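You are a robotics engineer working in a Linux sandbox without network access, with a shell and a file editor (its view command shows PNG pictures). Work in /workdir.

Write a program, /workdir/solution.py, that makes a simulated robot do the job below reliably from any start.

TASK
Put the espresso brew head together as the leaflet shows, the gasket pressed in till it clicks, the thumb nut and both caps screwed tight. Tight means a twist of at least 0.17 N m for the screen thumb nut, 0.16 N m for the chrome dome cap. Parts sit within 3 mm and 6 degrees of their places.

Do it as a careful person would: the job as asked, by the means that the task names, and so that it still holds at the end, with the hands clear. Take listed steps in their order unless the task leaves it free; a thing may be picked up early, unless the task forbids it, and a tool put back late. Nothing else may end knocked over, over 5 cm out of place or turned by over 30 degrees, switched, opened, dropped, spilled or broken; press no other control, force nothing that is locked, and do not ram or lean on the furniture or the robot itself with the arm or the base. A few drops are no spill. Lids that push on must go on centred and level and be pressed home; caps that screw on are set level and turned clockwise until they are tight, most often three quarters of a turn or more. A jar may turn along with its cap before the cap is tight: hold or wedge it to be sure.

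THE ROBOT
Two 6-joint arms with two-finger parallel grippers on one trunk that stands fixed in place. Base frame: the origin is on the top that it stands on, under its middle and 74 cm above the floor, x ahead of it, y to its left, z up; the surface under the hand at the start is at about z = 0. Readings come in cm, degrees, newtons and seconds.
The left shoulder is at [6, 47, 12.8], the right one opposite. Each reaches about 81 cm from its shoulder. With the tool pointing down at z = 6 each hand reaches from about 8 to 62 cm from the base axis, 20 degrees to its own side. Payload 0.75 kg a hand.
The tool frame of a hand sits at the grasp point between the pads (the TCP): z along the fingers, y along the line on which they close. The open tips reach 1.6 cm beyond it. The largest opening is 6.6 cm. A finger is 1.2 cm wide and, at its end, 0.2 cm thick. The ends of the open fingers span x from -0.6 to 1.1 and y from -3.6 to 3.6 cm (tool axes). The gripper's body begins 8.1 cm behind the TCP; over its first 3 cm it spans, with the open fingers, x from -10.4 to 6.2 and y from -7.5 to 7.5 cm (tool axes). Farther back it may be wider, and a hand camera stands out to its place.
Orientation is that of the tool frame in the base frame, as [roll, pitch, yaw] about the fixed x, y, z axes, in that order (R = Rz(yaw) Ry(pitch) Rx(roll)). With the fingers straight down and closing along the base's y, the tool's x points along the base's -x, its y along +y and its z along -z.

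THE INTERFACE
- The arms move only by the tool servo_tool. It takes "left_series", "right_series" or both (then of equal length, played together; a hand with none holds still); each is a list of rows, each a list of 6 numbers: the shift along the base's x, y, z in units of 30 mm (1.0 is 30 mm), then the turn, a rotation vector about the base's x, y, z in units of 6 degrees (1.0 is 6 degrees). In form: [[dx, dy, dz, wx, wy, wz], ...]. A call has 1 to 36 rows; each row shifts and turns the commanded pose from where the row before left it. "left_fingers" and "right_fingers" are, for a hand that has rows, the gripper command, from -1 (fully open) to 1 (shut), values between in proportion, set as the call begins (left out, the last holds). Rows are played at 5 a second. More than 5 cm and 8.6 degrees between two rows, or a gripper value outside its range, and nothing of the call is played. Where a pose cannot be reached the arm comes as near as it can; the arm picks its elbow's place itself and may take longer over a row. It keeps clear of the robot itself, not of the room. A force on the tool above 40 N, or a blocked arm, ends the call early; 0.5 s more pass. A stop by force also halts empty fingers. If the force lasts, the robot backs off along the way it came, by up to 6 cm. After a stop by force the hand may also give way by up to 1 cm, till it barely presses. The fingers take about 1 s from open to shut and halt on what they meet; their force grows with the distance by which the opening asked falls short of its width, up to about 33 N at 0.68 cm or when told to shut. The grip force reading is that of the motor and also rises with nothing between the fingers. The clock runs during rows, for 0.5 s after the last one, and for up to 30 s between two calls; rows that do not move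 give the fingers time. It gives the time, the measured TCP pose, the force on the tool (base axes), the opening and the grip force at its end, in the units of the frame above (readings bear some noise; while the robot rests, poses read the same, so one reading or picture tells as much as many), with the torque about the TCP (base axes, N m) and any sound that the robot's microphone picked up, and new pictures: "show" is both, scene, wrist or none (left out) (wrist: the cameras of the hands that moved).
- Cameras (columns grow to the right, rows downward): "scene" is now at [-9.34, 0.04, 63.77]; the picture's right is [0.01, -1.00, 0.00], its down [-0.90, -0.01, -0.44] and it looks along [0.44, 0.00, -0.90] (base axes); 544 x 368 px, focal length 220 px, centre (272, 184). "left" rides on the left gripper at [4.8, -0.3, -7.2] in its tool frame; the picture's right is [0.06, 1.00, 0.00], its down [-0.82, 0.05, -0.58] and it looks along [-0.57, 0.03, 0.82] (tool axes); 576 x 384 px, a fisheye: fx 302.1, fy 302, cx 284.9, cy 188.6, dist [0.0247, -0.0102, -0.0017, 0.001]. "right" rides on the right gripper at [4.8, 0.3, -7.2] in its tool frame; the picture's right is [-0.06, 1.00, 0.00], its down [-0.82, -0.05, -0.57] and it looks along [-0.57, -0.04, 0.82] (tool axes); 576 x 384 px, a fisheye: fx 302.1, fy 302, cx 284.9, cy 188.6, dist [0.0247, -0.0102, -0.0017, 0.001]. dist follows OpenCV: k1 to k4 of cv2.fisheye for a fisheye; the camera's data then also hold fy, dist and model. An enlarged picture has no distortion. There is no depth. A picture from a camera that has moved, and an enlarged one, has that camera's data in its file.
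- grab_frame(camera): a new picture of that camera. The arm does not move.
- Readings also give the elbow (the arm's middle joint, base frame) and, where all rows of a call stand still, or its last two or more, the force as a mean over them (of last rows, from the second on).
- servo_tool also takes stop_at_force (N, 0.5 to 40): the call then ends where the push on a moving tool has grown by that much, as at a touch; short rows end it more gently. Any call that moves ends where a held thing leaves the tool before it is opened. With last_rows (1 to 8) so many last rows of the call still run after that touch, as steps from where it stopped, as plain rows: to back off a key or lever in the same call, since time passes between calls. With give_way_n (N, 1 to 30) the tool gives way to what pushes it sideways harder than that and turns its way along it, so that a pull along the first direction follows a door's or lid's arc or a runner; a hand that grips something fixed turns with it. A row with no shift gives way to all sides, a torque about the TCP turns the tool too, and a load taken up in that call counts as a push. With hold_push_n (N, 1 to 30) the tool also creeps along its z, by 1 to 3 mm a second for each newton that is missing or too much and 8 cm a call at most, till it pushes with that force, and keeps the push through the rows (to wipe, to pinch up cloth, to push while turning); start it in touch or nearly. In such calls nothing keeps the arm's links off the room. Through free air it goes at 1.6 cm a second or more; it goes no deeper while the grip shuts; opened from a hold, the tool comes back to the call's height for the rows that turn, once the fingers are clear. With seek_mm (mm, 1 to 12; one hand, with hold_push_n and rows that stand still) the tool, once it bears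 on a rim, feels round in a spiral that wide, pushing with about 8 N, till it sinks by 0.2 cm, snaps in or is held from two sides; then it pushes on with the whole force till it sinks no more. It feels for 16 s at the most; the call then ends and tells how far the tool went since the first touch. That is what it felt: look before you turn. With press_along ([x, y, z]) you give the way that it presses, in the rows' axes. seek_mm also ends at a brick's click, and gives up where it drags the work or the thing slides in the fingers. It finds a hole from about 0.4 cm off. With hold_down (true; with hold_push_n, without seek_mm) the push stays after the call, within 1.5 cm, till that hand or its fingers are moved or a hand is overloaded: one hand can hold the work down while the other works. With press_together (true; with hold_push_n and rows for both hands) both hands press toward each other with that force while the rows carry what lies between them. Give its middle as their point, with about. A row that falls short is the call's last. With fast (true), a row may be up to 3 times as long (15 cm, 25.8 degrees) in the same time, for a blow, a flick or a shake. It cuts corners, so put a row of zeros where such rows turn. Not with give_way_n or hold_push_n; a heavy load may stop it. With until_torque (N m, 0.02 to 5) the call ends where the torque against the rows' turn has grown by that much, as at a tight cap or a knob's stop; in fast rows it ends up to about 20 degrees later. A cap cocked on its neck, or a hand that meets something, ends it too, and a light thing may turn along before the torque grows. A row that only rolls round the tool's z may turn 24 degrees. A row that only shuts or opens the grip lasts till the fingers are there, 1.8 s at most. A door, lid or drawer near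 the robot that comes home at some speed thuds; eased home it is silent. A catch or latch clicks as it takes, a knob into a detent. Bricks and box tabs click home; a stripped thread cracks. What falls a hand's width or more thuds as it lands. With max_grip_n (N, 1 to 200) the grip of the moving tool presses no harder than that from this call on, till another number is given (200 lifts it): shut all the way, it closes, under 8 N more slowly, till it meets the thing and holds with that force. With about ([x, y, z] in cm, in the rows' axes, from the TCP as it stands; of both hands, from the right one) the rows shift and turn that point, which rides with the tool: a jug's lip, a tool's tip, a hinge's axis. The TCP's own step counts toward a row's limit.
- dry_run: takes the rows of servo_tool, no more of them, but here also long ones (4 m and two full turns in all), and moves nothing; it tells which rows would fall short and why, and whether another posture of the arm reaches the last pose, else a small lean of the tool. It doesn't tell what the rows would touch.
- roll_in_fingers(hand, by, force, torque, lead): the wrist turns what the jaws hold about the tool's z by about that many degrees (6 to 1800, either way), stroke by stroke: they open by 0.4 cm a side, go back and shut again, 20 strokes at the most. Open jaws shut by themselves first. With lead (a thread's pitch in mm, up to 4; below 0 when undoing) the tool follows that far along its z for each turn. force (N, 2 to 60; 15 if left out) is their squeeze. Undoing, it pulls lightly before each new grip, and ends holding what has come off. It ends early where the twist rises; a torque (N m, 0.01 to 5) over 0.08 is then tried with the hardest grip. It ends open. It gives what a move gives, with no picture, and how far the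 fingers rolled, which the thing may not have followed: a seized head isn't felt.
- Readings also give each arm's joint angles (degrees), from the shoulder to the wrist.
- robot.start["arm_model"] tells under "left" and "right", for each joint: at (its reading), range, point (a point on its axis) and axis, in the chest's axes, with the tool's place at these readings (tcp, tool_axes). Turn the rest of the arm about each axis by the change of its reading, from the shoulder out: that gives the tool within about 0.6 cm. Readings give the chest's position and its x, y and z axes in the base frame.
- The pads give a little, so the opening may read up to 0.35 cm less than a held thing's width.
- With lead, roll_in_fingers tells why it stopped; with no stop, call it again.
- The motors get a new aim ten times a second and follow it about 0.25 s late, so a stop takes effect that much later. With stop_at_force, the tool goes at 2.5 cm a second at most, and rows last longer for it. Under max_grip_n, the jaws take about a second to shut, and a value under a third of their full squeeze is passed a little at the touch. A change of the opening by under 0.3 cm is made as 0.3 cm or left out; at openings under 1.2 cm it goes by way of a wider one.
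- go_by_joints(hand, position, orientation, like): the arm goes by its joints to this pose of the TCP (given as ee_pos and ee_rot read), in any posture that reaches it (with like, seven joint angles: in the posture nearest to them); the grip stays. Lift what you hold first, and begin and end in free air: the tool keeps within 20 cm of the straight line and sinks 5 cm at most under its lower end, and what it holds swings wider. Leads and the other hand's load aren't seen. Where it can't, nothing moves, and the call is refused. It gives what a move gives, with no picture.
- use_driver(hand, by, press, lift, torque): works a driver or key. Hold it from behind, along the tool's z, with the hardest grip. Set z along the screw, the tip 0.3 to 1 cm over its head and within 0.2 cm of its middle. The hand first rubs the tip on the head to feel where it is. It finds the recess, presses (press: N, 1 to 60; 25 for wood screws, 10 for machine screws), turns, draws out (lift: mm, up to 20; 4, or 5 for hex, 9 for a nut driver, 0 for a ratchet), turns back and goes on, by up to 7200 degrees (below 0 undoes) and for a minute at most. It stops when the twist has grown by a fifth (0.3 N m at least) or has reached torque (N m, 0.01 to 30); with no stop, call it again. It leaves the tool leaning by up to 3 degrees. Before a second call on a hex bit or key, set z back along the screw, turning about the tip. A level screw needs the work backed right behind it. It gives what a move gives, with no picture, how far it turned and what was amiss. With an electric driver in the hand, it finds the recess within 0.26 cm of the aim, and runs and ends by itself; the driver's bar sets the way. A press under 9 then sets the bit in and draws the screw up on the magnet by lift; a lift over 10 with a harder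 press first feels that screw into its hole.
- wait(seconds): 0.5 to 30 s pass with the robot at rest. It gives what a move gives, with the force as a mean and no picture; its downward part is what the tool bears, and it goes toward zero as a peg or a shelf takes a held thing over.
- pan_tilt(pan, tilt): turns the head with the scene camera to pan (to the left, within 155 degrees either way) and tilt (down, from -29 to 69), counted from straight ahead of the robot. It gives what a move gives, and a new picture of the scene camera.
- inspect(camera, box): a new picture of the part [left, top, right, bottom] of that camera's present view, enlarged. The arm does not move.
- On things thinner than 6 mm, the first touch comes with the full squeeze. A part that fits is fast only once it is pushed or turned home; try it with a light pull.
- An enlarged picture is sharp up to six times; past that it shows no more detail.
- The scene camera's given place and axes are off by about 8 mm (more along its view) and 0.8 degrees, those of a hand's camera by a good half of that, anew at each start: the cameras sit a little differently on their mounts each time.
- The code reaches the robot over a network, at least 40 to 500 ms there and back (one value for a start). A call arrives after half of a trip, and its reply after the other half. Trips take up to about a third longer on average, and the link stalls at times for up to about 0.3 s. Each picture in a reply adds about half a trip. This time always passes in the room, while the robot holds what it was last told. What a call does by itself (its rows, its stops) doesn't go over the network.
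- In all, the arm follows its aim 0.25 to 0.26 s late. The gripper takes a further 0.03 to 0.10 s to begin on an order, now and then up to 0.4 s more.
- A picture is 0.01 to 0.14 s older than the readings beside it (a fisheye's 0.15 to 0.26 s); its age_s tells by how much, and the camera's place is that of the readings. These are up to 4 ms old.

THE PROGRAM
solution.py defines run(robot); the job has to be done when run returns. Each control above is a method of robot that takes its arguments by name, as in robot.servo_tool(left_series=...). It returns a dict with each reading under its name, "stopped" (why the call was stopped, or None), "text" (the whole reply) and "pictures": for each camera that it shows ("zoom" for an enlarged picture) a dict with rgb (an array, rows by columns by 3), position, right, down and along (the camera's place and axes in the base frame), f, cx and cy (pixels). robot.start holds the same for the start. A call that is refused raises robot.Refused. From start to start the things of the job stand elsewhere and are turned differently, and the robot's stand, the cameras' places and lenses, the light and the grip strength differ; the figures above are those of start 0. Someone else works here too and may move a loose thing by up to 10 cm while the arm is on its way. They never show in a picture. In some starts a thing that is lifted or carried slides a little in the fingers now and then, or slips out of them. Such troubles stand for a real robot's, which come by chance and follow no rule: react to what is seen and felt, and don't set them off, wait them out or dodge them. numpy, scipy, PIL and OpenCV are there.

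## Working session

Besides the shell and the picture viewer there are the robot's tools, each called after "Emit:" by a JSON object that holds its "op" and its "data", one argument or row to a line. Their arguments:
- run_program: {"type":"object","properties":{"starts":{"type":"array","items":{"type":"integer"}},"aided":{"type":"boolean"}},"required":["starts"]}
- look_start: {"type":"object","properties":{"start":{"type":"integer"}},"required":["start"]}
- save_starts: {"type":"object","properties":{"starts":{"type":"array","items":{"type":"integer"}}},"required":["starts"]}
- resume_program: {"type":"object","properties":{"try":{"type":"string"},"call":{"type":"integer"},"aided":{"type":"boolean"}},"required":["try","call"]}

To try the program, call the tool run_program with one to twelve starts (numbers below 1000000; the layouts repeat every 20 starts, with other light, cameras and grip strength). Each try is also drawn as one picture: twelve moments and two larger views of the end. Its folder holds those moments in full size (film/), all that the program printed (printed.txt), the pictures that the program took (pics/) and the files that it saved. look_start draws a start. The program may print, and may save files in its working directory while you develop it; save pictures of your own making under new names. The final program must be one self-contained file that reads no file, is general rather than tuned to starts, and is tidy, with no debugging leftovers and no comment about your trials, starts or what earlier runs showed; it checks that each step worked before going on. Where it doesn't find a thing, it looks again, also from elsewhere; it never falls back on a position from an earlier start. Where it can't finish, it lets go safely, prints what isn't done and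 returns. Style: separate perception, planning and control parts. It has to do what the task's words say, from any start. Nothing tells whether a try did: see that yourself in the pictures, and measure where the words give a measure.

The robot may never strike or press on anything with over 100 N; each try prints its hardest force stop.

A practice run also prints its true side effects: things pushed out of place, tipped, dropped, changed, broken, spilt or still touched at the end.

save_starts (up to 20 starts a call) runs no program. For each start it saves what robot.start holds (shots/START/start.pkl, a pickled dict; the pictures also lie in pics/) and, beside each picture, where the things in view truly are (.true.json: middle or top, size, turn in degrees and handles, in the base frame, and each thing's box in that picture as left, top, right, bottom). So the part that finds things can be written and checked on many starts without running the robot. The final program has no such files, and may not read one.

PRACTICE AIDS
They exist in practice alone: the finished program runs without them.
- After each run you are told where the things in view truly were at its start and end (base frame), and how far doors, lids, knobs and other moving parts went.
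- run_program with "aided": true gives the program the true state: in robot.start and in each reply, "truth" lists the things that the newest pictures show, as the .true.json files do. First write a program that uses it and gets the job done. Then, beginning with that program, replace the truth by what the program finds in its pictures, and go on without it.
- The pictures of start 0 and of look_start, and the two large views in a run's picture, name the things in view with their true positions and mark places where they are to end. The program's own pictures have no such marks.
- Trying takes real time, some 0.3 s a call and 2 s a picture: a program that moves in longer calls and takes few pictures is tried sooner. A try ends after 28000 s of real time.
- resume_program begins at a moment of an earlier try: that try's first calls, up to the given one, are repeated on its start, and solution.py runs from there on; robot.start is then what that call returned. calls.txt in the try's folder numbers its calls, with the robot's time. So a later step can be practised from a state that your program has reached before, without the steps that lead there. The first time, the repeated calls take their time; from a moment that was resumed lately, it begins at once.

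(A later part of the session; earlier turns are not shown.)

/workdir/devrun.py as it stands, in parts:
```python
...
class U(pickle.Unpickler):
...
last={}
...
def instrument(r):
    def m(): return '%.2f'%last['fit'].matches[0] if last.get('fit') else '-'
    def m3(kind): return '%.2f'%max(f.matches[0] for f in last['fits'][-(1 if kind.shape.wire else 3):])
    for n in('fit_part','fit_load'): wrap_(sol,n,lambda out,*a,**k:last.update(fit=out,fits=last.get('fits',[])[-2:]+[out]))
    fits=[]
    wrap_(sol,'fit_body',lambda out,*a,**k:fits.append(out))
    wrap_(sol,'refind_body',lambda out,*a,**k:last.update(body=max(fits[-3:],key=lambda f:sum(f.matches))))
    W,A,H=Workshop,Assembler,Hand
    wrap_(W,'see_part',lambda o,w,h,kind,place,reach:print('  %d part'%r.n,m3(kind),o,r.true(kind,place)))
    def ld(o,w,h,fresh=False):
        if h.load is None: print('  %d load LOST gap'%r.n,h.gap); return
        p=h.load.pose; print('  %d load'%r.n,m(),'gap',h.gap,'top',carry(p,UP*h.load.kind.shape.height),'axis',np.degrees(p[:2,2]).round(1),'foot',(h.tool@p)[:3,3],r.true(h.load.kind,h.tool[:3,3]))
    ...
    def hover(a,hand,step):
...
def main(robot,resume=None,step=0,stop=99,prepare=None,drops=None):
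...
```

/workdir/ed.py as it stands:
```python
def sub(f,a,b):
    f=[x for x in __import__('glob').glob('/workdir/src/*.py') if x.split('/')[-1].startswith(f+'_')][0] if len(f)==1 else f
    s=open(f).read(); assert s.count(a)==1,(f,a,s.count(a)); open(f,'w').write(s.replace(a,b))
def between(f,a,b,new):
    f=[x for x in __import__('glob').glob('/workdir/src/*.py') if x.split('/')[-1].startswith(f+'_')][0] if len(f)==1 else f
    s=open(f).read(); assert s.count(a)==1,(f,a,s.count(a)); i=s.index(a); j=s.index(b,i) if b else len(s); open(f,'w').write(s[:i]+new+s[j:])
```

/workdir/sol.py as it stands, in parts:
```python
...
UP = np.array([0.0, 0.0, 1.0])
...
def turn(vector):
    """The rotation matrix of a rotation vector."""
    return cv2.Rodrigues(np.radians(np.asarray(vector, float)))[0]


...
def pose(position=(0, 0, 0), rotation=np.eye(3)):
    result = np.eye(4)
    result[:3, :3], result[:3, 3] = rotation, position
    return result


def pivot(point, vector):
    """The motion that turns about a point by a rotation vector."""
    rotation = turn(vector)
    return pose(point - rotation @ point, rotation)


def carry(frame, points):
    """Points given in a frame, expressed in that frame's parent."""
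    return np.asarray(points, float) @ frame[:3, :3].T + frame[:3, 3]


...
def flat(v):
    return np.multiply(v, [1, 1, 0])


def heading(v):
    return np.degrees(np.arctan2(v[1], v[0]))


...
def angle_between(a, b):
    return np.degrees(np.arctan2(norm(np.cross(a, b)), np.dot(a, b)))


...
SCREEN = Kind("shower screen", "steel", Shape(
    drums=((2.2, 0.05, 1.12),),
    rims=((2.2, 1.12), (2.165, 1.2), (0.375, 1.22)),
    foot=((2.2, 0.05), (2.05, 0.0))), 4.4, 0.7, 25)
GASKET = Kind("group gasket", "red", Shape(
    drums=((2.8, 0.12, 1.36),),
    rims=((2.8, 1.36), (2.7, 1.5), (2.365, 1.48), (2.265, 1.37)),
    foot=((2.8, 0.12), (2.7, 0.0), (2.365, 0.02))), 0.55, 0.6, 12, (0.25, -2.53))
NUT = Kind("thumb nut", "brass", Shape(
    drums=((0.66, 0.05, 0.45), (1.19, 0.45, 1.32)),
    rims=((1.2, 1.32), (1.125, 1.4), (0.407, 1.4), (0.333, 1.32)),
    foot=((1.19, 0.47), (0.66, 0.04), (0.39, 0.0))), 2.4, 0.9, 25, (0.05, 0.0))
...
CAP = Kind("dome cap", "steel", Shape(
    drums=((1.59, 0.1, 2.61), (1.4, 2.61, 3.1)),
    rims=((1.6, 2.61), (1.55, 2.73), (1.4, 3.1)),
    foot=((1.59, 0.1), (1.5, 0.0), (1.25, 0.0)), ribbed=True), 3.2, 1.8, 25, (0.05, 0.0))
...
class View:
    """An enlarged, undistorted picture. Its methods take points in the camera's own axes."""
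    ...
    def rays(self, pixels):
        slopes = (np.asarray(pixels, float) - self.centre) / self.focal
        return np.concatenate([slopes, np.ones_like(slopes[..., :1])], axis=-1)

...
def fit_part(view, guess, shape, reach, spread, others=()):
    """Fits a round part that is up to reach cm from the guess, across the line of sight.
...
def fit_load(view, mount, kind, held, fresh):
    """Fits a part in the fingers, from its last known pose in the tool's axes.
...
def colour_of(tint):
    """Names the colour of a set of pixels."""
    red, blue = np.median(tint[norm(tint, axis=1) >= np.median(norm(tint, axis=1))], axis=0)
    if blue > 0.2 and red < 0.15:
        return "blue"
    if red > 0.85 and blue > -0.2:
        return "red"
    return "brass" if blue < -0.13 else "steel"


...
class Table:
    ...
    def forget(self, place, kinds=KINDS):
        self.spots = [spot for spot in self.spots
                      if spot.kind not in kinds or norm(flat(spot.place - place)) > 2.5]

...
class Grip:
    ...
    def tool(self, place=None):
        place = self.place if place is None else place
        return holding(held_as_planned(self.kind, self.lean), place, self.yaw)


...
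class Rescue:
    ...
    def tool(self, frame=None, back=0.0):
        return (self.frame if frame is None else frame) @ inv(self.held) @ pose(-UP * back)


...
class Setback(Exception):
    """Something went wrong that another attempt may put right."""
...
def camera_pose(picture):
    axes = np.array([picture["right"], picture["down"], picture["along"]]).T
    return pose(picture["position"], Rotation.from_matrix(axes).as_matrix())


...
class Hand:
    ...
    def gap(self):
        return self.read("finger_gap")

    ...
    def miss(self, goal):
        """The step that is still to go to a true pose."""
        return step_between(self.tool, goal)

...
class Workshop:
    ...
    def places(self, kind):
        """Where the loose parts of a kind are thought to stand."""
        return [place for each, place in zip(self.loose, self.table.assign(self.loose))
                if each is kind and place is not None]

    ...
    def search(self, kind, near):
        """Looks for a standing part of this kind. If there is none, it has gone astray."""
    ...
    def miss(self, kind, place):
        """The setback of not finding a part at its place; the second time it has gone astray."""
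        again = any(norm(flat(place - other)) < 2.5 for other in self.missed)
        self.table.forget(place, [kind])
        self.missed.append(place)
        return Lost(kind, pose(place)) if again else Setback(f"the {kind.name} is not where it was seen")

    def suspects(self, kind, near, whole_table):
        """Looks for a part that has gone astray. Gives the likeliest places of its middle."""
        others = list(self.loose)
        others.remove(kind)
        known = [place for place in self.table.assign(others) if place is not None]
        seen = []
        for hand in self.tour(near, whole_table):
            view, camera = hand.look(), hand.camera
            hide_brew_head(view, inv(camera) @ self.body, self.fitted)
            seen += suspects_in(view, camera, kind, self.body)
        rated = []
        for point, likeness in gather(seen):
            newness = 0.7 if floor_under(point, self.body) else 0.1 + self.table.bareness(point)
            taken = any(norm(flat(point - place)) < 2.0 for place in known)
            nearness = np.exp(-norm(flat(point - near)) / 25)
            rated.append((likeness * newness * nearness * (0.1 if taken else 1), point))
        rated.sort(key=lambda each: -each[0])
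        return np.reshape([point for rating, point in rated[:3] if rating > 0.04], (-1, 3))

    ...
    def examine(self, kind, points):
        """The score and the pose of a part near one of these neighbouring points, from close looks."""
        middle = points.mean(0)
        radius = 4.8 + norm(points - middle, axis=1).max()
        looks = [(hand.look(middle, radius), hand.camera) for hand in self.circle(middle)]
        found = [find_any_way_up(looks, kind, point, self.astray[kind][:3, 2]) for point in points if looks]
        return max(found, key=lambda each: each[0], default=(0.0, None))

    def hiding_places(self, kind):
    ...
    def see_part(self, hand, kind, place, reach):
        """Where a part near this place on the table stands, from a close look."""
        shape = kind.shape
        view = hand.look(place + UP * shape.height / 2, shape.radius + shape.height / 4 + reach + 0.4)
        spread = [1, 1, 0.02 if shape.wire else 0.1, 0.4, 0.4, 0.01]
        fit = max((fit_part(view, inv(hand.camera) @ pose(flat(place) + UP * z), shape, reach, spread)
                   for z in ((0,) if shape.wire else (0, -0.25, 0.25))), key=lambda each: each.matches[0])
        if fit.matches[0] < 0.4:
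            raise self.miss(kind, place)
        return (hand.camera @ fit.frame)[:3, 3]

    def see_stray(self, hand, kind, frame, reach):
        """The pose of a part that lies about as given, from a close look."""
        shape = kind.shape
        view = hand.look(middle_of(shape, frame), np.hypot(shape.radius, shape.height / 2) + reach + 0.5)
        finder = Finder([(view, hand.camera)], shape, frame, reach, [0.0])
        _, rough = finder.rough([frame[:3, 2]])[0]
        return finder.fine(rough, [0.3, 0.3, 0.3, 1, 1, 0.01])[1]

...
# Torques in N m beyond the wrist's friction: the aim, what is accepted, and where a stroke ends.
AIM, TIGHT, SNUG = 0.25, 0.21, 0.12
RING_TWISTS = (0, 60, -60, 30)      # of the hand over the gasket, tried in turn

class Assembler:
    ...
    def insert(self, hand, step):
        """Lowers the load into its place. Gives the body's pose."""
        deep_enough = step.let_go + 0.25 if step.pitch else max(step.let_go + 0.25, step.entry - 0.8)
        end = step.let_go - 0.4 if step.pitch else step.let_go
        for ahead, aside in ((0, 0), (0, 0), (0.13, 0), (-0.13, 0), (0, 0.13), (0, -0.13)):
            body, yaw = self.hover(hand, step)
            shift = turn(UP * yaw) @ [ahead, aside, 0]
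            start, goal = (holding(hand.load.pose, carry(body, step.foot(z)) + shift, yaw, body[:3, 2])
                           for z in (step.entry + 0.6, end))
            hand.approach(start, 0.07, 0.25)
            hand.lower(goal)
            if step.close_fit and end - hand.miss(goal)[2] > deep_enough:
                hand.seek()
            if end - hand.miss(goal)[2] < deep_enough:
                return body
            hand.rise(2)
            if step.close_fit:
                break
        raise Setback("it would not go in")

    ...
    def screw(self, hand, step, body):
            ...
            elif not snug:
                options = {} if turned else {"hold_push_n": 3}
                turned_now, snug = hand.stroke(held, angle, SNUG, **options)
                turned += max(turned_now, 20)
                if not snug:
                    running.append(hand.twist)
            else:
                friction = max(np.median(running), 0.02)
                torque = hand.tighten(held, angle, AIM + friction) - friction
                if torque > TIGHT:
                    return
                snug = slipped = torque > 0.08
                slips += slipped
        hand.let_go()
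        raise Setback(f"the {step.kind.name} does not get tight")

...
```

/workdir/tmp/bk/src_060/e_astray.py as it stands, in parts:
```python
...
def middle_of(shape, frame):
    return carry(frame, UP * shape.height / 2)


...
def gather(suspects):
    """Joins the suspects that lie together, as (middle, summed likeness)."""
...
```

View /tmp/m.png

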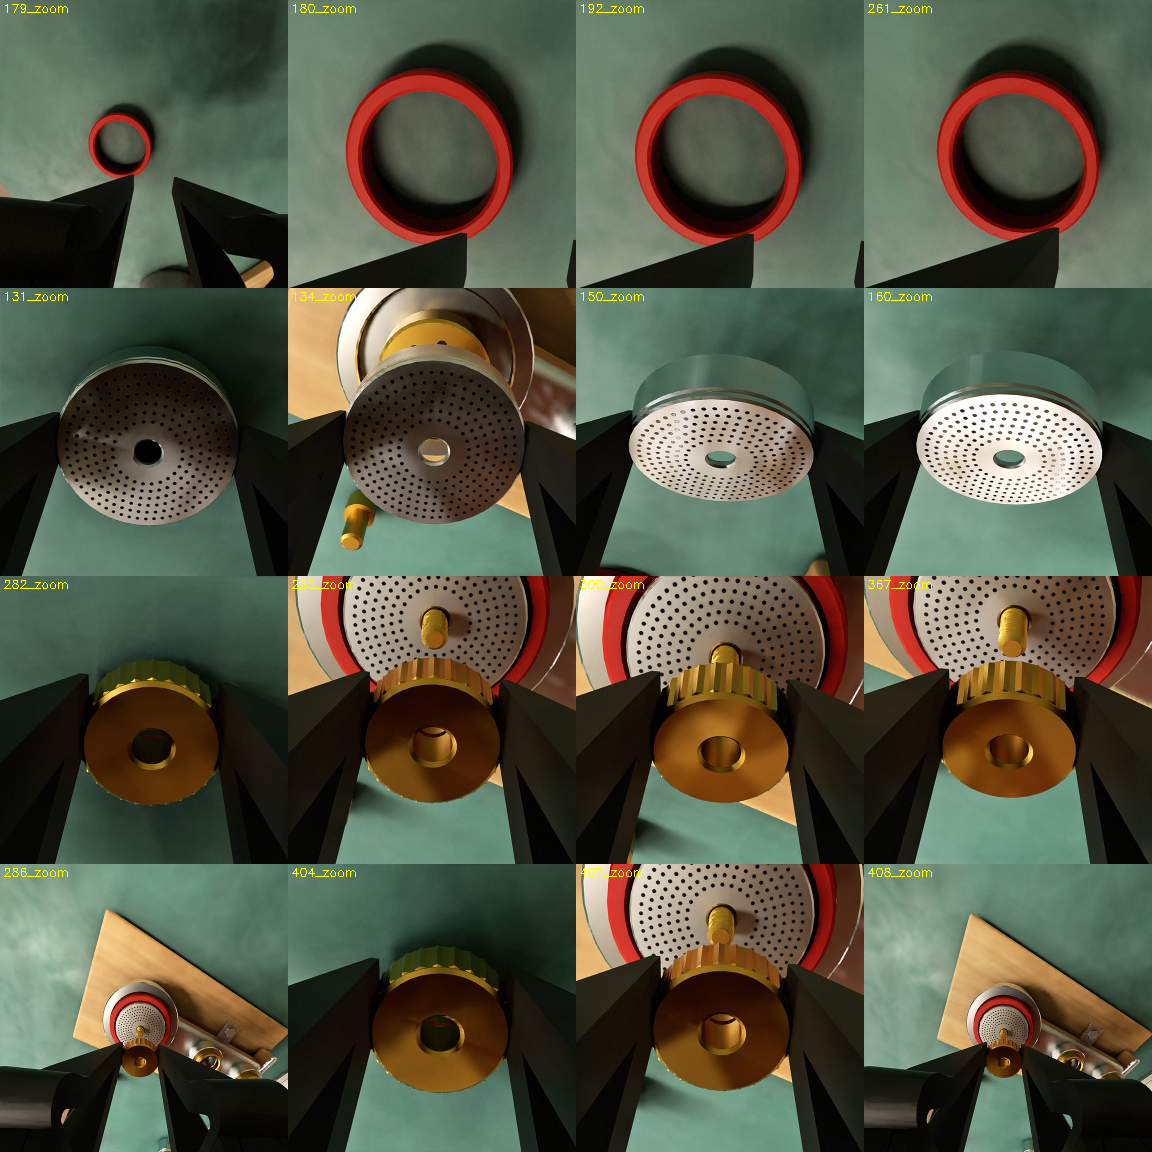

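```bash
cd /workdir && sed -n '/^def slide_into_place/,/^def spot_board/p' src/c_edges.py src/d_find.py | sed -n '1,140p'
```

```text
def slide_into_place(view, frame, outline, reach):
    """Slides a model across the line of sight, by up to reach cm, to where edges run along it.

    Gives its new pose and the mean strength of the edges there (0 to 1).
    """
    size = view.focal / frame[2, 3]
    blur, reach = max(1.0, 0.03 * size), reach * size
    pixels = view.pixels(carry(frame, outline[:, 0]))
    shifts = square_grid(np.arange(-reach, reach, max(blur, reach / 30)))
    scores = Grain(view, pixels.min(0) - reach, pixels.max(0) + reach, blur).along(frame, outline, shifts)
    return pose((*shifts[scores.argmax()] / size, 0)) @ frame, scores.max()


def silhouette(view, frame, drums):
    """The convex outline in the picture of a round thing's cylinders."""
    points = np.concatenate([round_edge(radius, z)[::3, 0] for radius, *ends in drums for z in ends])
    return cv2.convexHull(view.pixels(carry(frame, points)).astype(np.float32))


# ======================================================================================
# Perception: finding the fingers, the body and the parts
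# ======================================================================================


def find_tips(view, mount, gap):
    """The point between the open fingers' tips in the camera's axes, or None."""
    outline = finger_outline(gap)
    fit = fit_outlines(view, inv(mount), lambda eye, reach: [(outline, blackness if reach > 3 else None)],
                       (45, 25, 12, 6, 3, 2), [0.5] * 6)
    return carry(fit.frame, UP * TIP_Z) if fit.matches[0] > 0.8 else None


def seen_from_above(view, camera, height, xs, ys, layer):
    """A layer of the picture mapped on a level plane, and where the picture shows that plane."""
    points = carry(inv(camera), np.stack(np.broadcast_arrays(xs[None], ys[:, None], height), -1))
    pixels = view.pixels(points)
    return view.sample(pixels, layer), view.shows(pixels) & (points[..., 2] > 1)


def spot_board(view, camera):
```

```bash
cd /workdir && sed -n '/^def fit_part/,/^def tints/p' src/d_find.py; cat > /tmp/t.py <<'EOF'
import sys,json,glob; sys.path.insert(0,'/workdir')
from sol import *
np.set_printoptions(precision=2,suppress=True,linewidth=200)
def load(f):
    d=json.load(open(f)); d['rgb']=cv2.imread(f[:-5]+'.png')[...,::-1]
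    return View(d),camera_pose(d)
for n in (180,192,261):
    v,cam=load(f'runs/060_start112/pics/{n}_zoom.json')
    m=(v.image[...,0]>150)&(v.image[...,1]<80); ys,xs=np.nonzero(m); c=np.array([(xs.min()+xs.max())/2,(ys.min()+ys.max())/2+10])
    ray=cam[:3,:3]@v.rays(c); out=[]
    for z in np.arange(-1.25,1.3,.25):
        p=cam[:3,3]+ray*(z+1.5-cam[2,3])/ray[2]
        f=fit_part(v,inv(cam)@pose(p-UP*1.5),GASKET.shape,1.0,[1,1,.1,.4,.4,.01]); out.append('%.2f:%.2f'%(z,f.matches[0]))
    f=max((fit_part(v,inv(cam)@pose(cam[:3,3]+ray*(z+1.5-cam[2,3])/ray[2]-UP*1.5),GASKET.shape,1.0,[1,1,1,4,4,.01]) for z in (-.5,0,.5)),key=lambda f:f.matches[0])
    print(n,cam[:3,3],*out,'| free %.2f'%f.matches[0],(cam@f.frame)[:3,3],np.degrees((cam@f.frame)[:2,2]))
EOF
python3 /tmp/t.py
```

```text
def fit_part(view, guess, shape, reach, spread, others=()):
    """Fits a round part that is up to reach cm from the guess, across the line of sight.

    others are the round things that may hide some of it, placed from its foot.
    """
    def outlines(eye, _):
        return [(unhidden(round_outline(shape, eye), eye, others), None)]

    start, _ = slide_into_place(view, guess, outlines(inv(guess)[:3, 3], 0)[0][0], reach)
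    size = view.focal / guess[2, 3]
    reaches = [max(1.5, size * cm) for cm in (0.12, 0.08, 0.05, 0.035, 0.035)]
    return fit_outlines(view, guess, outlines, reaches, spread, start)


def fit_load(view, mount, kind, held, fresh):
    """Fits a part in the fingers, from its last known pose in the tool's axes.

    Fresh from the table, its height is known. Later it may have slid along the fingers.
    """
    shape = kind.shape
    if fresh:       # the fingers have centred it
        held = pose((0, kind.axis[1] - carry(held, UP * shape.height)[1], 0)) @ held
    if shape.wire:
        spread = [0.2, 0.01, 0.01, 0.3, 0.5, 0.01] if fresh else [0.04, 0.01, 0.4, 0.3, 0.5, 0.01]
    else:
        spread = [0.2, 0.1, 0.1, 2, 2, 0.01] if fresh else [0.15, 0.1, 0.3, 2, 4, 0.01]
    fit = fit_part(view, inv(mount) @ held, shape, 0.4, spread)
    if not fresh and fit.matches[0] < 0.6:
        slid = [fit_part(view, inv(mount) @ held @ pose(UP * z), shape, 0.5, spread)
                for z in (-0.8, -0.4, 0.4)]
        best = max(slid, key=lambda each: each.matches[0])
        fit = best if best.matches[0] > fit.matches[0] + 0.15 else fit
    return fit


def tints(view):
180 [ 2.9  28.58 16.27] -1.25:0.29 -1.00:0.43 -0.75:0.43 -0.50:0.86 -0.25:0.86 0.00:0.85 0.25:0.21 0.50:0.17 0.75:0.23 1.00:0.22 1.25:0.22 | free 0.86 [ 0.08 25.33 -0.32] [-0.3  -0.39]
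192 [ 2.85 28.72 16.46] -1.25:0.26 -1.00:0.43 -0.75:0.44 -0.50:0.86 -0.25:0.86 0.00:0.86 0.25:0.21 0.50:0.18 0.75:0.24 1.00:0.22 1.25:0.25 | free 0.86 [ 0.09 25.32 -0.31] [-0.23 -0.4 ]
261 [ 3.95 27.78 16.63] -1.25:0.31 -1.00:0.43 -0.75:0.46 -0.50:0.87 -0.25:0.87 0.00:0.87 0.25:0.21 0.50:0.20 0.75:0.23 1.00:0.22 1.25:0.17 | free 0.87 [ 0.08 25.17 -0.31] [-0.09 -0.44]
```

```bash
cd /workdir && cat > /tmp/t.py <<'EOF'
import sys,json,glob; sys.path.insert(0,'/workdir')
from sol import *
np.set_printoptions(precision=2,suppress=True,linewidth=200)
def load(n):
    f=f'runs/060_start109/pics/{n}_zoom.json'; d=json.load(open(f)); d['rgb']=cv2.imread(f[:-5]+'.png')[...,::-1]
    return View(d),camera_pose(d)
for kind,ns,c in ((NUT,(282,285,300,319,333,352,367,383),(303,340)),(SCREEN,(131,134,150,160),(295,310))):
    v,cam=load(ns[0]); ray=cam[:3,:3]@v.rays(np.array(c,float)); H=kind.shape.height
    x=flat(cam[:3,2]); R=turn(UP*heading(x))
    f=max((fit_part(v,inv(cam)@pose(cam[:3,3]+ray*(z+H-cam[2,3])/ray[2]-UP*H,R),kind.shape,.6,[1,1,1,3,3,.01]) for z in np.arange(-1,1.1,.25)),key=lambda f:f.matches[0])
    first=held=f.frame; print(kind.name,'%.2f'%f.matches[0])
    for n in ns[1:]:
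        v,_=load(n); f=fit_load(v,np.eye(4),kind,held,False)
        if f.matches[0]>0.3: held=f.frame
        mid=UP*H/2
        g=max((fit_part(v,first@pivot(mid,[0,a,0]),kind.shape,.5,[.15,.1,.3,2,4,.01]) for a in range(-40,41,10)),key=lambda f:f.matches[0])
        print(n,'%.2f'%f.matches[0],'tilt %.0f'%angle_between(first[:3,2],f.frame[:3,2]),carry(inv(first),carry(f.frame,mid))-mid,'| wide %.2f tilt %.0f'%(g.matches[0],angle_between(first[:3,2],g.frame[:3,2])),carry(inv(first),carry(g.frame,mid))-mid)
EOF
python3 /tmp/t.py; grep -n -A12 '^def holding' src/*.py | cut -d- -f3- | cut -c1-120; grep -n -A16 '^def plan_on_body' src/g_plan.py; grep -n -A14 '^def resting' src/*.py | cut -d- -f3-
```

```text
thumb nut 0.70
285 0.69 tilt 0 [ 0. -0. -0.] | wide 0.69 tilt 0 [-0. -0. -0.]
300 0.74 tilt 10 [0.01 0.01 0.05] | wide 0.74 tilt 10 [0.01 0.01 0.05]
319 0.76 tilt 11 [-0.    0.    0.06] | wide 0.77 tilt 11 [-0.01  0.    0.07]
333 0.73 tilt 11 [-0.    0.01  0.07] | wide 0.75 tilt 11 [-0.01  0.01  0.07]
352 0.80 tilt 11 [-0.    0.    0.07] | wide 0.80 tilt 11 [-0.    0.    0.06]
367 0.76 tilt 12 [-0.01  0.    0.07] | wide 0.74 tilt 12 [-0.01  0.    0.07]
383 0.80 tilt 12 [-0.01  0.    0.08] | wide 0.79 tilt 12 [-0.01  0.    0.07]
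shower screen 0.37
134 0.80 tilt 6 [ 0.19 -0.02 -0.15] | wide 0.80 tilt 6 [ 0.19 -0.02 -0.15]
150 0.15 tilt 6 [-0.04 -0.01 -0.43] | wide 0.53 tilt 32 [ 0.12 -0.05 -0.12]
160 0.21 tilt 5 [-0.07 -0.01 -0.52] | wide 0.72 tilt 32 [ 0.05 -0.01  0.11]
src/g_plan.py:206:def holding(held, foot, yaw, up=UP):
    """The tool pose that has a held part stand at foot, with the camera facing yaw."""
    return pose(foot, turn(turn_onto(UP, up)) @ turn(UP * yaw)) @ inv(held)


def opening_for(kind):
    return min(OPEN, kind.width + 1.8)


def is_free(model, room, tools, spare=0.0):
    """Whether the arm reaches all of these poses, with some to spare, and has room for its hand."""
    if any(overreach(model, tool) > -spare for tool in tools):
        return False
238:def plan_on_body(model, room, step, held, spare=0.0):
239-    """The facings at which a held part can be brought to its place on the body, as (cost, yaw)."""
240-    low, high = (carry(room.body, step.foot(z)) for z in (step.seat, step.entry + 0.8))
241-    bearing = heading(low - SHOULDERS[model.side])
242-    options = []
243-    for twist in range(-120, 121, 15):
244-        tools = [holding(held, foot, bearing + twist) for foot in (low, high)]
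245-        if is_free(model, room, tools, spare):
246-            hand = room.clearance(carry(tools[0], HAND_POINTS))
247-            cost = abs(twist) / 90 + max(0, 3 - hand) + 0.5 * strain(model, tools[0])
248-            options.append((cost, bearing + twist))
249-    return sorted(options)
250-
251-
252-def plan_stroke(model, room, kind, foot):
253-    """The cost, the grip and the facing of the start of a long clockwise stroke."""
254-    bearing = heading(foot - SHOULDERS[model.side])
src/g_plan.py:365:def resting(shape, held, posture):
    """The frame, in the tool's axes, in which a held part is upright once it rests in a posture."""
    if posture != LYING:
        return held if posture == UPRIGHT else turned_over(shape, held)
    up = unit(np.cross(held[:3, 2], np.cross([1e-3, 0, -1], held[:3, 2])))
    return pose(middle_of(shape, held) - up * shape.radius, turn(turn_onto(-UP, up)) @ fingers_down(0).T)


def ground_clearance(rest, width):
    """How far the hand is off the table as it puts a part down; below 0 if the fingers touch."""
    hand, fingers = (carry(inv(rest), points)[:, 2].min() for points in (HAND_POINTS, finger_points(width)))
    return hand if fingers > 0.05 else -1.0


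@dataclass
```

```bash
cd /workdir && python3 - <<'EOF'
import glob,re
tot={}
for f in sorted(glob.glob('runs/0[3-5]*/printed.txt')):
    st=None;seq={}
    for l in open(f):
        if l.startswith('STEP'): st=l.split()[1]; ax=None
        m=re.search(r'load (\S+) gap.*axis \[\s*(\S+)\s+(\S+)\s*\]',l)
        if m: ax=m[2]
        if ' take ' in l and st: seq.setdefault(st,[]).append('T')
        m=re.search(r'lowered left (\S+)',l)
        if m and st: seq.setdefault(st,[]).append(f'{m[1]}@{ax}')
    for s,q in seq.items():
        if s in '378':
            n=len([x for x in q if x!='T']); tot.setdefault(s,[0,0]); tot[s][0]+=1
            bad=any(x!='T' and float(x.split('@')[0])>0.65 for x in q)
            if bad: tot[s][1]+=1; print(f.split('/')[1],s,' '.join(q))
print(tot)
EOF
```

```text
031_start11 3 T 0.69@0.9 0.30@0.6
033_start0 3 T 0.66@-0. 0.75@-1.3 0.84@-1.8 0.33@-2.4
037_start46 3 T 0.53@-0.3 T 0.70@-1.2 0.76@-1.3 0.81@-4.1 0.42@-5.1
039_start63 8 T T T T 2.30@-1.7 2.37@-1.5 2.35@-1. 2.41@-1.1 2.37@-0.5 2.34@-0.5 0.56@-0.1 T T T T T T T T
039_start64 3 T T 0.81@-0.8 0.39@-5.4
039_start65 3 T 0.66@-11.8 T 0.31@-0.6
040_start67 3 T 0.50@0.1 T 0.69@-0.6 0.60@-1.4
045_start86 3 T 0.44@-0.7 T 0.67@-0.8 0.77@-4.8 0.89@-4.9 0.38@-5.
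045_start89 3 T 0.69@-0.9 0.65@-1.4
058_start16 3 T 0.56@-0.3 T 0.84@-0.9 0.76@-1.6 0.87@-2.4 0.36@-2.4
{'3': [56, 9], '7': [41, 0], '8': [37, 1]}
```

```bash
cd /workdir && cat > tmp/bias.py <<'EOF'
import glob,pickle,sys,numpy as np
from scipy.spatial.transform import Rotation as R
np.set_printoptions(precision=3,suppress=True,linewidth=200)
NAMES={'0':'diffuser','1':'shower','2':'gasket','3':'nut','4':'pin','5':'spring','6':'filter','7':'cap','8':'cap'}
SITE={'0':-5.5,'1':-5.5,'2':-5.5,'3':-5.5,'4':2.2,'5':2.2,'6':8.0,'7':2.2,'8':8.0}
res={}
for f in sorted(glob.glob('runs/0[3-5]*/log.pkl')):
    try: L=pickle.load(open(f,'rb'))
    except Exception as e: continue
    seen=set()
    for a,b in zip(L,L[1:]):
        st=a['tag'].split()[0] if a['tag'].strip() else ''
        if 'approach<insert' in a['tag'] and 'lower<insert' in b['tag'] and st in NAMES and st not in seen:
            seen.add(st)
            T=b['reply'].get('truth') or []
            side='left' if 'left_series' in b['args'] else 'right'
            body=[t for t in T if 'body' in t['name']]; ps=[t for t in T if NAMES[st] in t['name']]
            if not body or not ps: continue
            y=np.radians(body[0]['yaw']); site=np.array(body[0]['centre'][:2])+SITE[st]*np.array([np.cos(y),np.sin(y)])
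            p=max(ps,key=lambda t:t['centre'][2]); d=np.array(p['centre'][:2])-site
            if np.linalg.norm(d)>0.8: continue
            M=R.from_euler('xyz',b['reply'][side+'_ee_rot'],degrees=True).as_matrix()
            x=-M[:2,0]/np.linalg.norm(M[:2,0])
            res.setdefault(st,[]).append((d@x,d@[-x[1],x[0]],side=='left',f))
for st in sorted(res):
    for side in (1,0):
        a=np.array([r[:2] for r in res[st] if r[2]==side])
        if len(a)>2: print(st,NAMES[st],'left' if side else 'right',len(a),'mean',a.mean(0),'sd',a.std(0))
EOF
python3 tmp/bias.py; grep -n -A5 '^def fingers_down' src/*.py | cut -d- -f3-
```

```text
0 diffuser left 39 mean [ 0.024 -0.006] sd [0.064 0.048]
0 diffuser right 21 mean [0.062 0.008] sd [0.073 0.054]
1 shower left 47 mean [0.068 0.016] sd [0.074 0.064]
1 shower right 13 mean [0.095 0.043] sd [0.055 0.065]
2 gasket left 45 mean [0.027 0.013] sd [0.061 0.067]
2 gasket right 13 mean [0.023 0.039] sd [0.074 0.053]
3 nut left 37 mean [ 0.028 -0.001] sd [0.07  0.061]
3 nut right 18 mean [0.059 0.015] sd [0.047 0.067]
4 pin left 3 mean [-0.001 -0.024] sd [0.026 0.073]
4 pin right 41 mean [ 0.027 -0.013] sd [0.078 0.068]
5 spring left 3 mean [0.083 0.011] sd [0.085 0.061]
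5 spring right 37 mean [ 0.052 -0.013] sd [0.11  0.057]
6 filter left 8 mean [0.    0.042] sd [0.079 0.088]
6 filter right 33 mean [-0.015  0.003] sd [0.096 0.056]
7 cap right 38 mean [ 0.068 -0.022] sd [0.057 0.061]
8 cap left 7 mean [0.03  0.043] sd [0.057 0.065]
8 cap right 27 mean [0.039 0.   ] sd [0.07  0.075]
src/a_geometry.py:99:def fingers_down(yaw, lean=0.0):
    """Tool axes with the camera facing yaw and the fingers leaning that way from straight down."""
    return turn(UP * yaw) @ turn([0, -lean, 0]) @ np.diag([-1.0, 1.0, -1.0])


def box_corners(xs, ys, zs):
```

```bash
cd /workdir && cat > /tmp/e.py <<'EOF'
from ed import *
sub('d','''    return "brass" if blue < -0.13 else "steel"''','''    # Chrome gets redder, but hardly yellower, from what it mirrors.
    return "brass" if blue < -0.13 - 0.6 * max(red - 0.3, 0) else "steel"''')
sub('d','''def fit_load(''','''def fit_standing(view, guess, shape, reach):
    """Fits a part that stands about as guessed, its height in some doubt. Gives its pose, or None."""
    spread = [1, 1, 0.02 if shape.wire else 0.1, 0.4, 0.4, 0.01]
    fits = {z: fit_part(view, guess @ pose(UP * z), shape, reach, spread)
            for z in ((0,) if shape.wire else (0, -0.25, 0.25, -0.6, 0.6))}
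    scores = {z: fit.matches[0] - 0.25 * (abs(z) > 0.3) for z, fit in fits.items()}
    best = max(scores, key=scores.get)
    return fits[best].frame if scores[best] > 0.4 else None


def fit_load(''')
between('i','''        spread = [1, 1, 0.02 if shape.wire''','''    def see_stray''','''        frame = fit_standing(view, inv(hand.camera) @ pose(flat(place)), shape, reach)
        if frame is None:
            raise self.miss(kind, place)
        return (hand.camera @ frame)[:3, 3]

''')
sub('i','''        rated = []
        for point, likeness in gather(seen):''','''        count, least = (8, 0.004) if whole_table else (3, 0.04)
        rated = []
        for point, likeness in gather(seen):''')
sub('i','''            rated.append((likeness * newness * nearness * (0.1 if taken else 1), point))
        rated.sort(key=lambda each: -each[0])
        return np.reshape([point for rating, point in rated[:3] if rating > 0.04], (-1, 3))''','''            rated.append((likeness * newness * nearness * (2.5 * least if taken else 1), point))
        rated.sort(key=lambda each: -each[0])
        return np.reshape([point for rating, point in rated[:count] if rating > least], (-1, 3))''')
sub('i','''        return max(found, key=lambda each: each[0], default=(0.0, None))
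''','''        found = [(score, frame) for score, frame in found if not self.is_fitted(kind.shape, frame)]
        return max(found, key=lambda each: each[0], default=(0.0, None))

    def is_fitted(self, shape, frame):
        """Whether a part that was found in this pose is one of those that are already in place."""
        middle = carry(inv(self.body), middle_of(shape, frame))
        return any(other is shape and norm(middle_of(shape, pose(place)) - middle) < shape.radius
                   for place, other in self.fitted)
''')
sub('j','''        for ahead, aside in ((0, 0), (0, 0), (0.13, 0), (-0.13, 0), (0, 0.13), (0, -0.13)):
            body, yaw = self.hover(hand, step)
''','''        axis = hand.load.pose[:3, 2]
        for attempt, (ahead, aside) in enumerate(AIMS):
            body, yaw = self.hover(hand, step)
            if attempt and angle_between(axis, hand.load.pose[:3, 2]) > 8:
                raise Setback(f"the {step.kind.name} has turned in the fingers")
''')
sub('j','''RING_TWISTS = ''','''# Where a part is aimed in one attempt after another: cm ahead and aside of where its place is seen.
AIMS = ((-0.04, 0), (-0.15, 0), (0.07, 0), (-0.04, 0.12), (-0.04, -0.12), (-0.04, 0))
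RING_TWISTS = ''')
sub('j','''AIM, TIGHT, SNUG = ''','''FIRM, TIGHT, SNUG = ''')
sub('j','''angle, AIM + friction)''','''angle, FIRM + friction)''')
sub('devrun.py',"""for f in last['fits'][-(1 if kind.shape.wire else 3):])""","""for f in last['fits'][-(1 if kind.shape.wire else 5):])""")
sub('devrun.py',"""[-2:]+[out]""","""[-4:]+[out]""")
EOF
PYTHONPATH=. python3 /tmp/e.py; python3 build.py; sed -n '/^def find_any_way_up/,/^def same_way/p' src/e_astray.py; sed -n '/^class Finder/,/^def find_any/p' src/e_astray.py
```

```text
def find_any_way_up(looks, kind, middle, expected):
    """The score and the pose of a part near a point. expected is its likelier axis."""
    shape = kind.shape
    finder = Finder(looks, shape, pose(middle - UP * shape.height / 2), 1.8, np.arange(-1.0, 1.6, 0.25))
    heights = np.linspace(-1, 1, 110)
    axes = [np.sqrt(1 - z * z) * towards(137.5 * k) + z * UP for k, z in enumerate(heights)]
    leads = []
    for _, frame in finder.rough(axes + [towards(yaw) for yaw in range(0, 360, 10)]):
        if len(leads) < 3 and all(abs(frame[:3, 2] @ lead[:3, 2]) < 0.9 for lead in leads):
            leads.append(frame)
    found = []
    for lead in leads + [turned_over(shape, lead) for lead in leads]:
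        near = [lead[:3, :3] @ unit(UP + slope * towards(yaw))
                for slope in (0.1, 0.22) for yaw in range(0, 360, 45)]
        score, frame = finder.rough([lead[:3, 2], *near])[0]
        match, frame = finder.fine(frame, [0.3, 0.3, 0.3, 6, 6, 0.01])
        marked = kind in (DIFFUSER, NUT, FILTER, CAP)
        marks = np.mean([marks_agree(look, kind, frame) for look in looks]) if marked else 0
        found.append((score + match + 0.2 * marks + 0.03 * frame[:3, 2] @ expected, frame))
    return max(found, key=lambda each: each[0])


def same_way_up(shape, frame, before):
class Finder:
    """Finds a round part's pose near a guess, in one or more close looks."""

    def __init__(self, looks, shape, guess, reach, heights):
        self.looks, self.shape, self.guess = looks, shape, guess
        self.offsets = box_corners(*[np.arange(-reach, reach, 0.15)] * 2, heights)
        self.scans = [Scan(look, self.shape, middle_of(shape, guess), self.offsets) for look in looks]

    def rough(self, axes):
        """For each direction of the axis, the best score and pose; the best first."""
        found = []
        for axis in axes:
            frame = aimed(self.shape, self.guess, axis)
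            scores = np.mean([scan.scores(frame) for scan in self.scans], axis=0)
            found.append((scores.max(), pose(self.offsets[scores.argmax()]) @ frame))
        return sorted(found, key=lambda each: -each[0])

    def fine(self, frame, spread):
        """Fits a rough pose to the edges in all looks. Gives the mean match and the pose."""
        floor = np.diag(np.square([0.08, 0.08, 0.08, 0.5, 0.5, 0.5]))
        for _ in range(2):
            fits = [fit_part(view, inv(camera) @ frame, self.shape, 0.3, spread)
                    for view, camera in self.looks]
            weights = [fit.matches[0] ** 2 * inv(inv(fit.information + 1e-3 * np.eye(6)) + floor)
                       for fit in fits]
            steps = [step_between(np.eye(4), inv(frame) @ camera @ fit.frame)
                     for fit, (_, camera) in zip(fits, self.looks)]
            step = np.linalg.solve(sum(weights) + np.diag(0.2 / np.square(spread)),
                                   sum(weight @ each for weight, each in zip(weights, steps)))
            frame = frame @ stepped(np.eye(4), step)
        return np.mean([fit.matches[0] for fit in fits]), frame


def marks_agree(look, kind, frame):
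    """Whether the end that faces the camera is marked as it should be: from -1 to 1.

    The diffuser has eight holes in its top, the filter's top is blue, the cap's and the nut's smooth.
    """
    (view, camera), height = look, kind.shape.height
    seen = fit_part(view, inv(camera) @ frame, kind.shape, 0.3, [0.2, 0.2, 0.2, 2, 2, 0.01]).frame
    facing = unit(inv(seen)[:3, 3] - UP * height / 2)[2]

    def on_end(radii, layer, inset=0.0):
        rings = round_edge(1.15, 0)[:, None, 0] / 1.15 * np.reshape(radii, (-1, 1))
        return view.sample(view.pixels(carry(seen, rings + UP * abs(height * (facing > 0) - inset))), layer)

    light = np.log(view.image + 12)
    if kind is FILTER:
        return np.sign(facing) * np.sign(on_end(0.15, tints(view)[0][..., 1], 0.4).mean() - 0.25)
    if kind in (CAP, NUT):
        radii, smooth = ((0.8, 1.27), 0.1) if kind is CAP else ((0.5, 1.0), 0.15)
        roughness = np.abs(np.diff(on_end(np.linspace(*radii, 20), light.mean(-1)), 2)).max(1)
        return facing * np.sign(smooth - np.median(roughness)) * (abs(facing) > 0.6)
    ring = on_end(1.15, light[..., 0])[:, 0]
    waves = np.abs(np.fft.rfft(ring)) / len(ring)
    return facing * np.sign(waves[8] - 0.02 - waves[[6, 7, 9, 10]].mean()) * (abs(facing) > 0.3)


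def find_any_way_up(looks, kind, middle, expected):
```

```bash
cd /workdir && grep -h 'CK 8' runs/045_start90/printed.txt; cat > solution.py <<'EOF'
import sys; sys.path.insert(0,'/workdir')
import devrun
from devrun import *
def prepare(r,shop,a):
    for p in shop.places(CAP): shop.table.forget(p)
    shop.astray[CAP]=pose(shop.at_work.tool[:3,3])
def run(robot): devrun.main(robot,resume='045_start90',step=8,stop=9,prepare=prepare)
EOF
```

```text
== CK 8 call 593 t 1112.6 cpu 95
```

Emit:
{"op": "resume_program", "data": {
  "try": "045_start90",
  "call": 593,
  "aided": true
}}

```text
start 90: the program ran to its end; ended at 2631 s after 752 calls; force stops 0; side effects: none; picture: runs/061_start90/film.png
truly, at the start (base frame, cm): brew head body middle [22.6, 2.8, 4.1], turned -103.0 degrees; brass diffuser middle [22.6, 26.2, 0.8], turned -162.0 degrees; shower screen middle [15.1, 24.4, 0.6], turned -108.0 degrees; brass valve pin middle [28.7, -34.2, 2.0], turned 132.0 degrees; valve spring middle [27.6, -24.9, 1.2], turned -178.0 degrees; blue jet filter middle [32.8, -15.2, 2.0], turned 18.0 degrees; group gasket middle [41.6, 39.8, 0.8], turned -68.0 degrees; screen thumb nut middle [45.3, -2.4, 0.7], turned 58.0 degrees; chrome dome cap middle [42.7, -36.9, 1.7], turned 42.0 degrees; chrome dome cap middle [5.6, -21.8, 1.7], turned 85.0 degrees; leaflet middle [60.9, 9.5, 13.3], turned -86.0 degrees
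truly, at the end (base frame, cm): brew head body middle [22.6, 2.9, 4.1], turned -103.0 degrees; brass diffuser middle [23.8, 8.3, 6.0], turned -161.0 degrees; shower screen middle [23.8, 8.3, 6.4], turned -119.0 degrees; brass valve pin middle [22.1, 0.8, 7.0], turned 174.0 degrees; valve spring middle [22.1, 0.8, 7.8], turned -109.0 degrees; blue jet filter middle [20.8, -4.9, 7.0], turned 35.0 degrees; group gasket middle [23.8, 8.3, 6.0], turned -126.0 degrees; screen thumb nut middle [23.8, 8.3, 7.7], turned 52.0 degrees; chrome dome cap middle [22.1, 0.8, 8.3], turned 97.0 degrees; chrome dome cap middle [24.3, -38.5, 1.6], turned 91.0 degrees
                                                                                                                                                                                                                                                                                                                                                                                                                                                                                                                                                                                                                                                                                                                                                                                                                                                                                                                                                                                                                                                                                                                                                                                                                                                                                                                                                                                                                                                                                                                                                                                                                                                                                                                                                                                                            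                                                                                                                                                                                                                                                                                                                                                                                                                                                                                                                                                                                                                                                                                                                                                           
calls 1345 pics 132 cpu 355
```

```bash
cd /workdir && cut -c1-170 runs/061_start90/printed.txt | grep -v '^ *$' | grep -v ' load \| part \| body \|stroke' | head -40
```

```text
== CK 8 call 593 t 1113.7 cpu 1
STEP 8 cap on the end port
  610 suspects False [[23.0, -19.0], [2.0, 3.0], [52.0, 6.0]]
  629 examine [ 22.79 -18.58   1.1 ] 0.73 [ 22.93 -20.32   1.91] tilt 30 yaw 127 T[5.6, -21.8] z[0.0, 3.3] tilt0 cpu 13
  629 examine [1.96 2.98 1.1 ] 0.00 None T[22.1, 0.8] z[6.6, 9.9] tilt0 cpu 14
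  634 examine [51.97  5.55  1.1 ] 1.07 [52.36  4.24  2.88] tilt 64 yaw 4 T[22.1, 0.8] z[6.6, 9.9] tilt0 cpu 18
  651 examine [22.66  2.36  7.4 ] 0.95 [22.64  4.18  5.85] tilt 12 yaw -130 T[22.1, 0.8] z[6.6, 9.9] tilt0 cpu 35
  669 examine [21.12 -4.54  7.33] 1.31 [20.95 -5.27  6.11] tilt 158 yaw -109 T[22.1, 0.8] z[6.6, 9.9] tilt0 cpu 58
  669 TRACKED dome cap [20.95 -5.27  6.11] tilt 158 yaw -109
 671 grab right dome cap cost 12.1 width 3.2 -> posture 1 stance [44.12 70.29  7.81  0.58 28.    0.29] cpu 69
  675 stray 0.28 [20.7  -5.69  6.23] tilt 157 yaw -111 T[22.1, 0.8] z[6.6, 9.9] tilt0
  678 stray 0.23 [20.71 -5.88  6.43] tilt 157 yaw -112 T[22.1, 0.8] z[6.6, 9.9] tilt0
   setback in grab : the fingers did not find the dome cap
Setback: the fingers did not find the dome cap.
  702 suspects False [[23.0, -19.0], [52.0, 5.0], [2.0, 3.0]]
  721 examine [ 22.81 -18.73   1.1 ] 0.76 [ 22.87 -20.21   2.23] tilt 32 yaw 118 T[5.6, -21.8] z[0.0, 3.3] tilt0 cpu 83
  726 examine [51.96  5.3   1.1 ] 1.03 [52.9   4.18  2.35] tilt 44 yaw 179 T[22.1, 0.8] z[6.6, 9.9] tilt0 cpu 88
  726 examine [1.95 2.93 1.1 ] 0.00 None T[22.1, 0.8] z[6.6, 9.9] tilt0 cpu 88
  743 examine [22.66  2.36  7.4 ] 0.94 [22.66  4.17  6.03] tilt 11 yaw -132 T[22.1, 0.8] z[6.6, 9.9] tilt0 cpu 106
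  761 examine [21.12 -4.54  7.33] 1.32 [21.01 -5.18  5.91] tilt 163 yaw -110 T[22.1, 0.8] z[6.6, 9.9] tilt0 cpu 127
  761 TRACKED dome cap [21.01 -5.18  5.91] tilt 163 yaw -110
 763 grab right dome cap cost 12.5 width 3.2 -> posture 1 stance [  43.82   69.77    7.38 -161.78   24.61   14.47] cpu 140
  767 stray 0.41 [21.1  -5.39  5.88] tilt 163 yaw -107 T[22.1, 0.8] z[6.6, 9.9] tilt0
  770 stray 0.40 [21.14 -5.35  5.82] tilt 163 yaw -102 T[22.1, 0.8] z[6.6, 9.9] tilt0
 774 grabbed None gap 3.17
   !! call 776 play<follow<travel<put_down ['stopped in row 3 (right hand): the held thing left the tool; the commanded pose is now the measured one']
   setback in put_down : the dome cap has gone astray
Setback: the dome cap has gone astray.
  782 onbody 0.27 None at 6.85  T[22.1, 0.8] z[6.6, 9.9] tilt0
  788 onbody 0.22 None at 6.85  T[22.1, 0.8] z[6.6, 9.9] tilt0
  794 onbody 0.21 None at 6.85  T[22.1, 0.8] z[6.6, 9.9] tilt0
  809 suspects False [[7.0, -20.0], [6.0, -23.0], [52.0, 16.0]]
  825 examine [  6.91 -20.45   1.1 ] 1.71 [  6.04 -21.65   1.58] tilt 1 yaw -134 T[5.6, -21.8] z[0.0, 3.3] tilt0 cpu 155
  825 TRACKED dome cap [  6.04 -21.65   1.55] tilt 0 yaw 45
 826 take right dome cap [  6.04 -21.65   0.  ]  twist 30 lean 0 cost 4.6
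   !! call 840 play<follow<travel<hover ['stopped in row 5 (right hand): the held thing left the tool; the commanded pose is now the measured one']
Setback: the dome cap has gone astray.
  855 suspects False [[5.0, -25.0], [-14.0, -33.0]]
  871 examine [  5.43 -24.61   1.1 ] 1.29 [  5.39 -24.72   1.53] tilt 88 yaw -103 T[5.0, -25.0] z[0.0, 3.2] tilt90 yaw167.0 cpu 173
  888 examine [-14.3  -33.14   1.1 ] 0.69 [-15.91 -31.28   2.24] tilt 74 yaw -180 T[5.0, -25.0] z[0.0, 3.2] tilt90 yaw167.0 cpu 183
```

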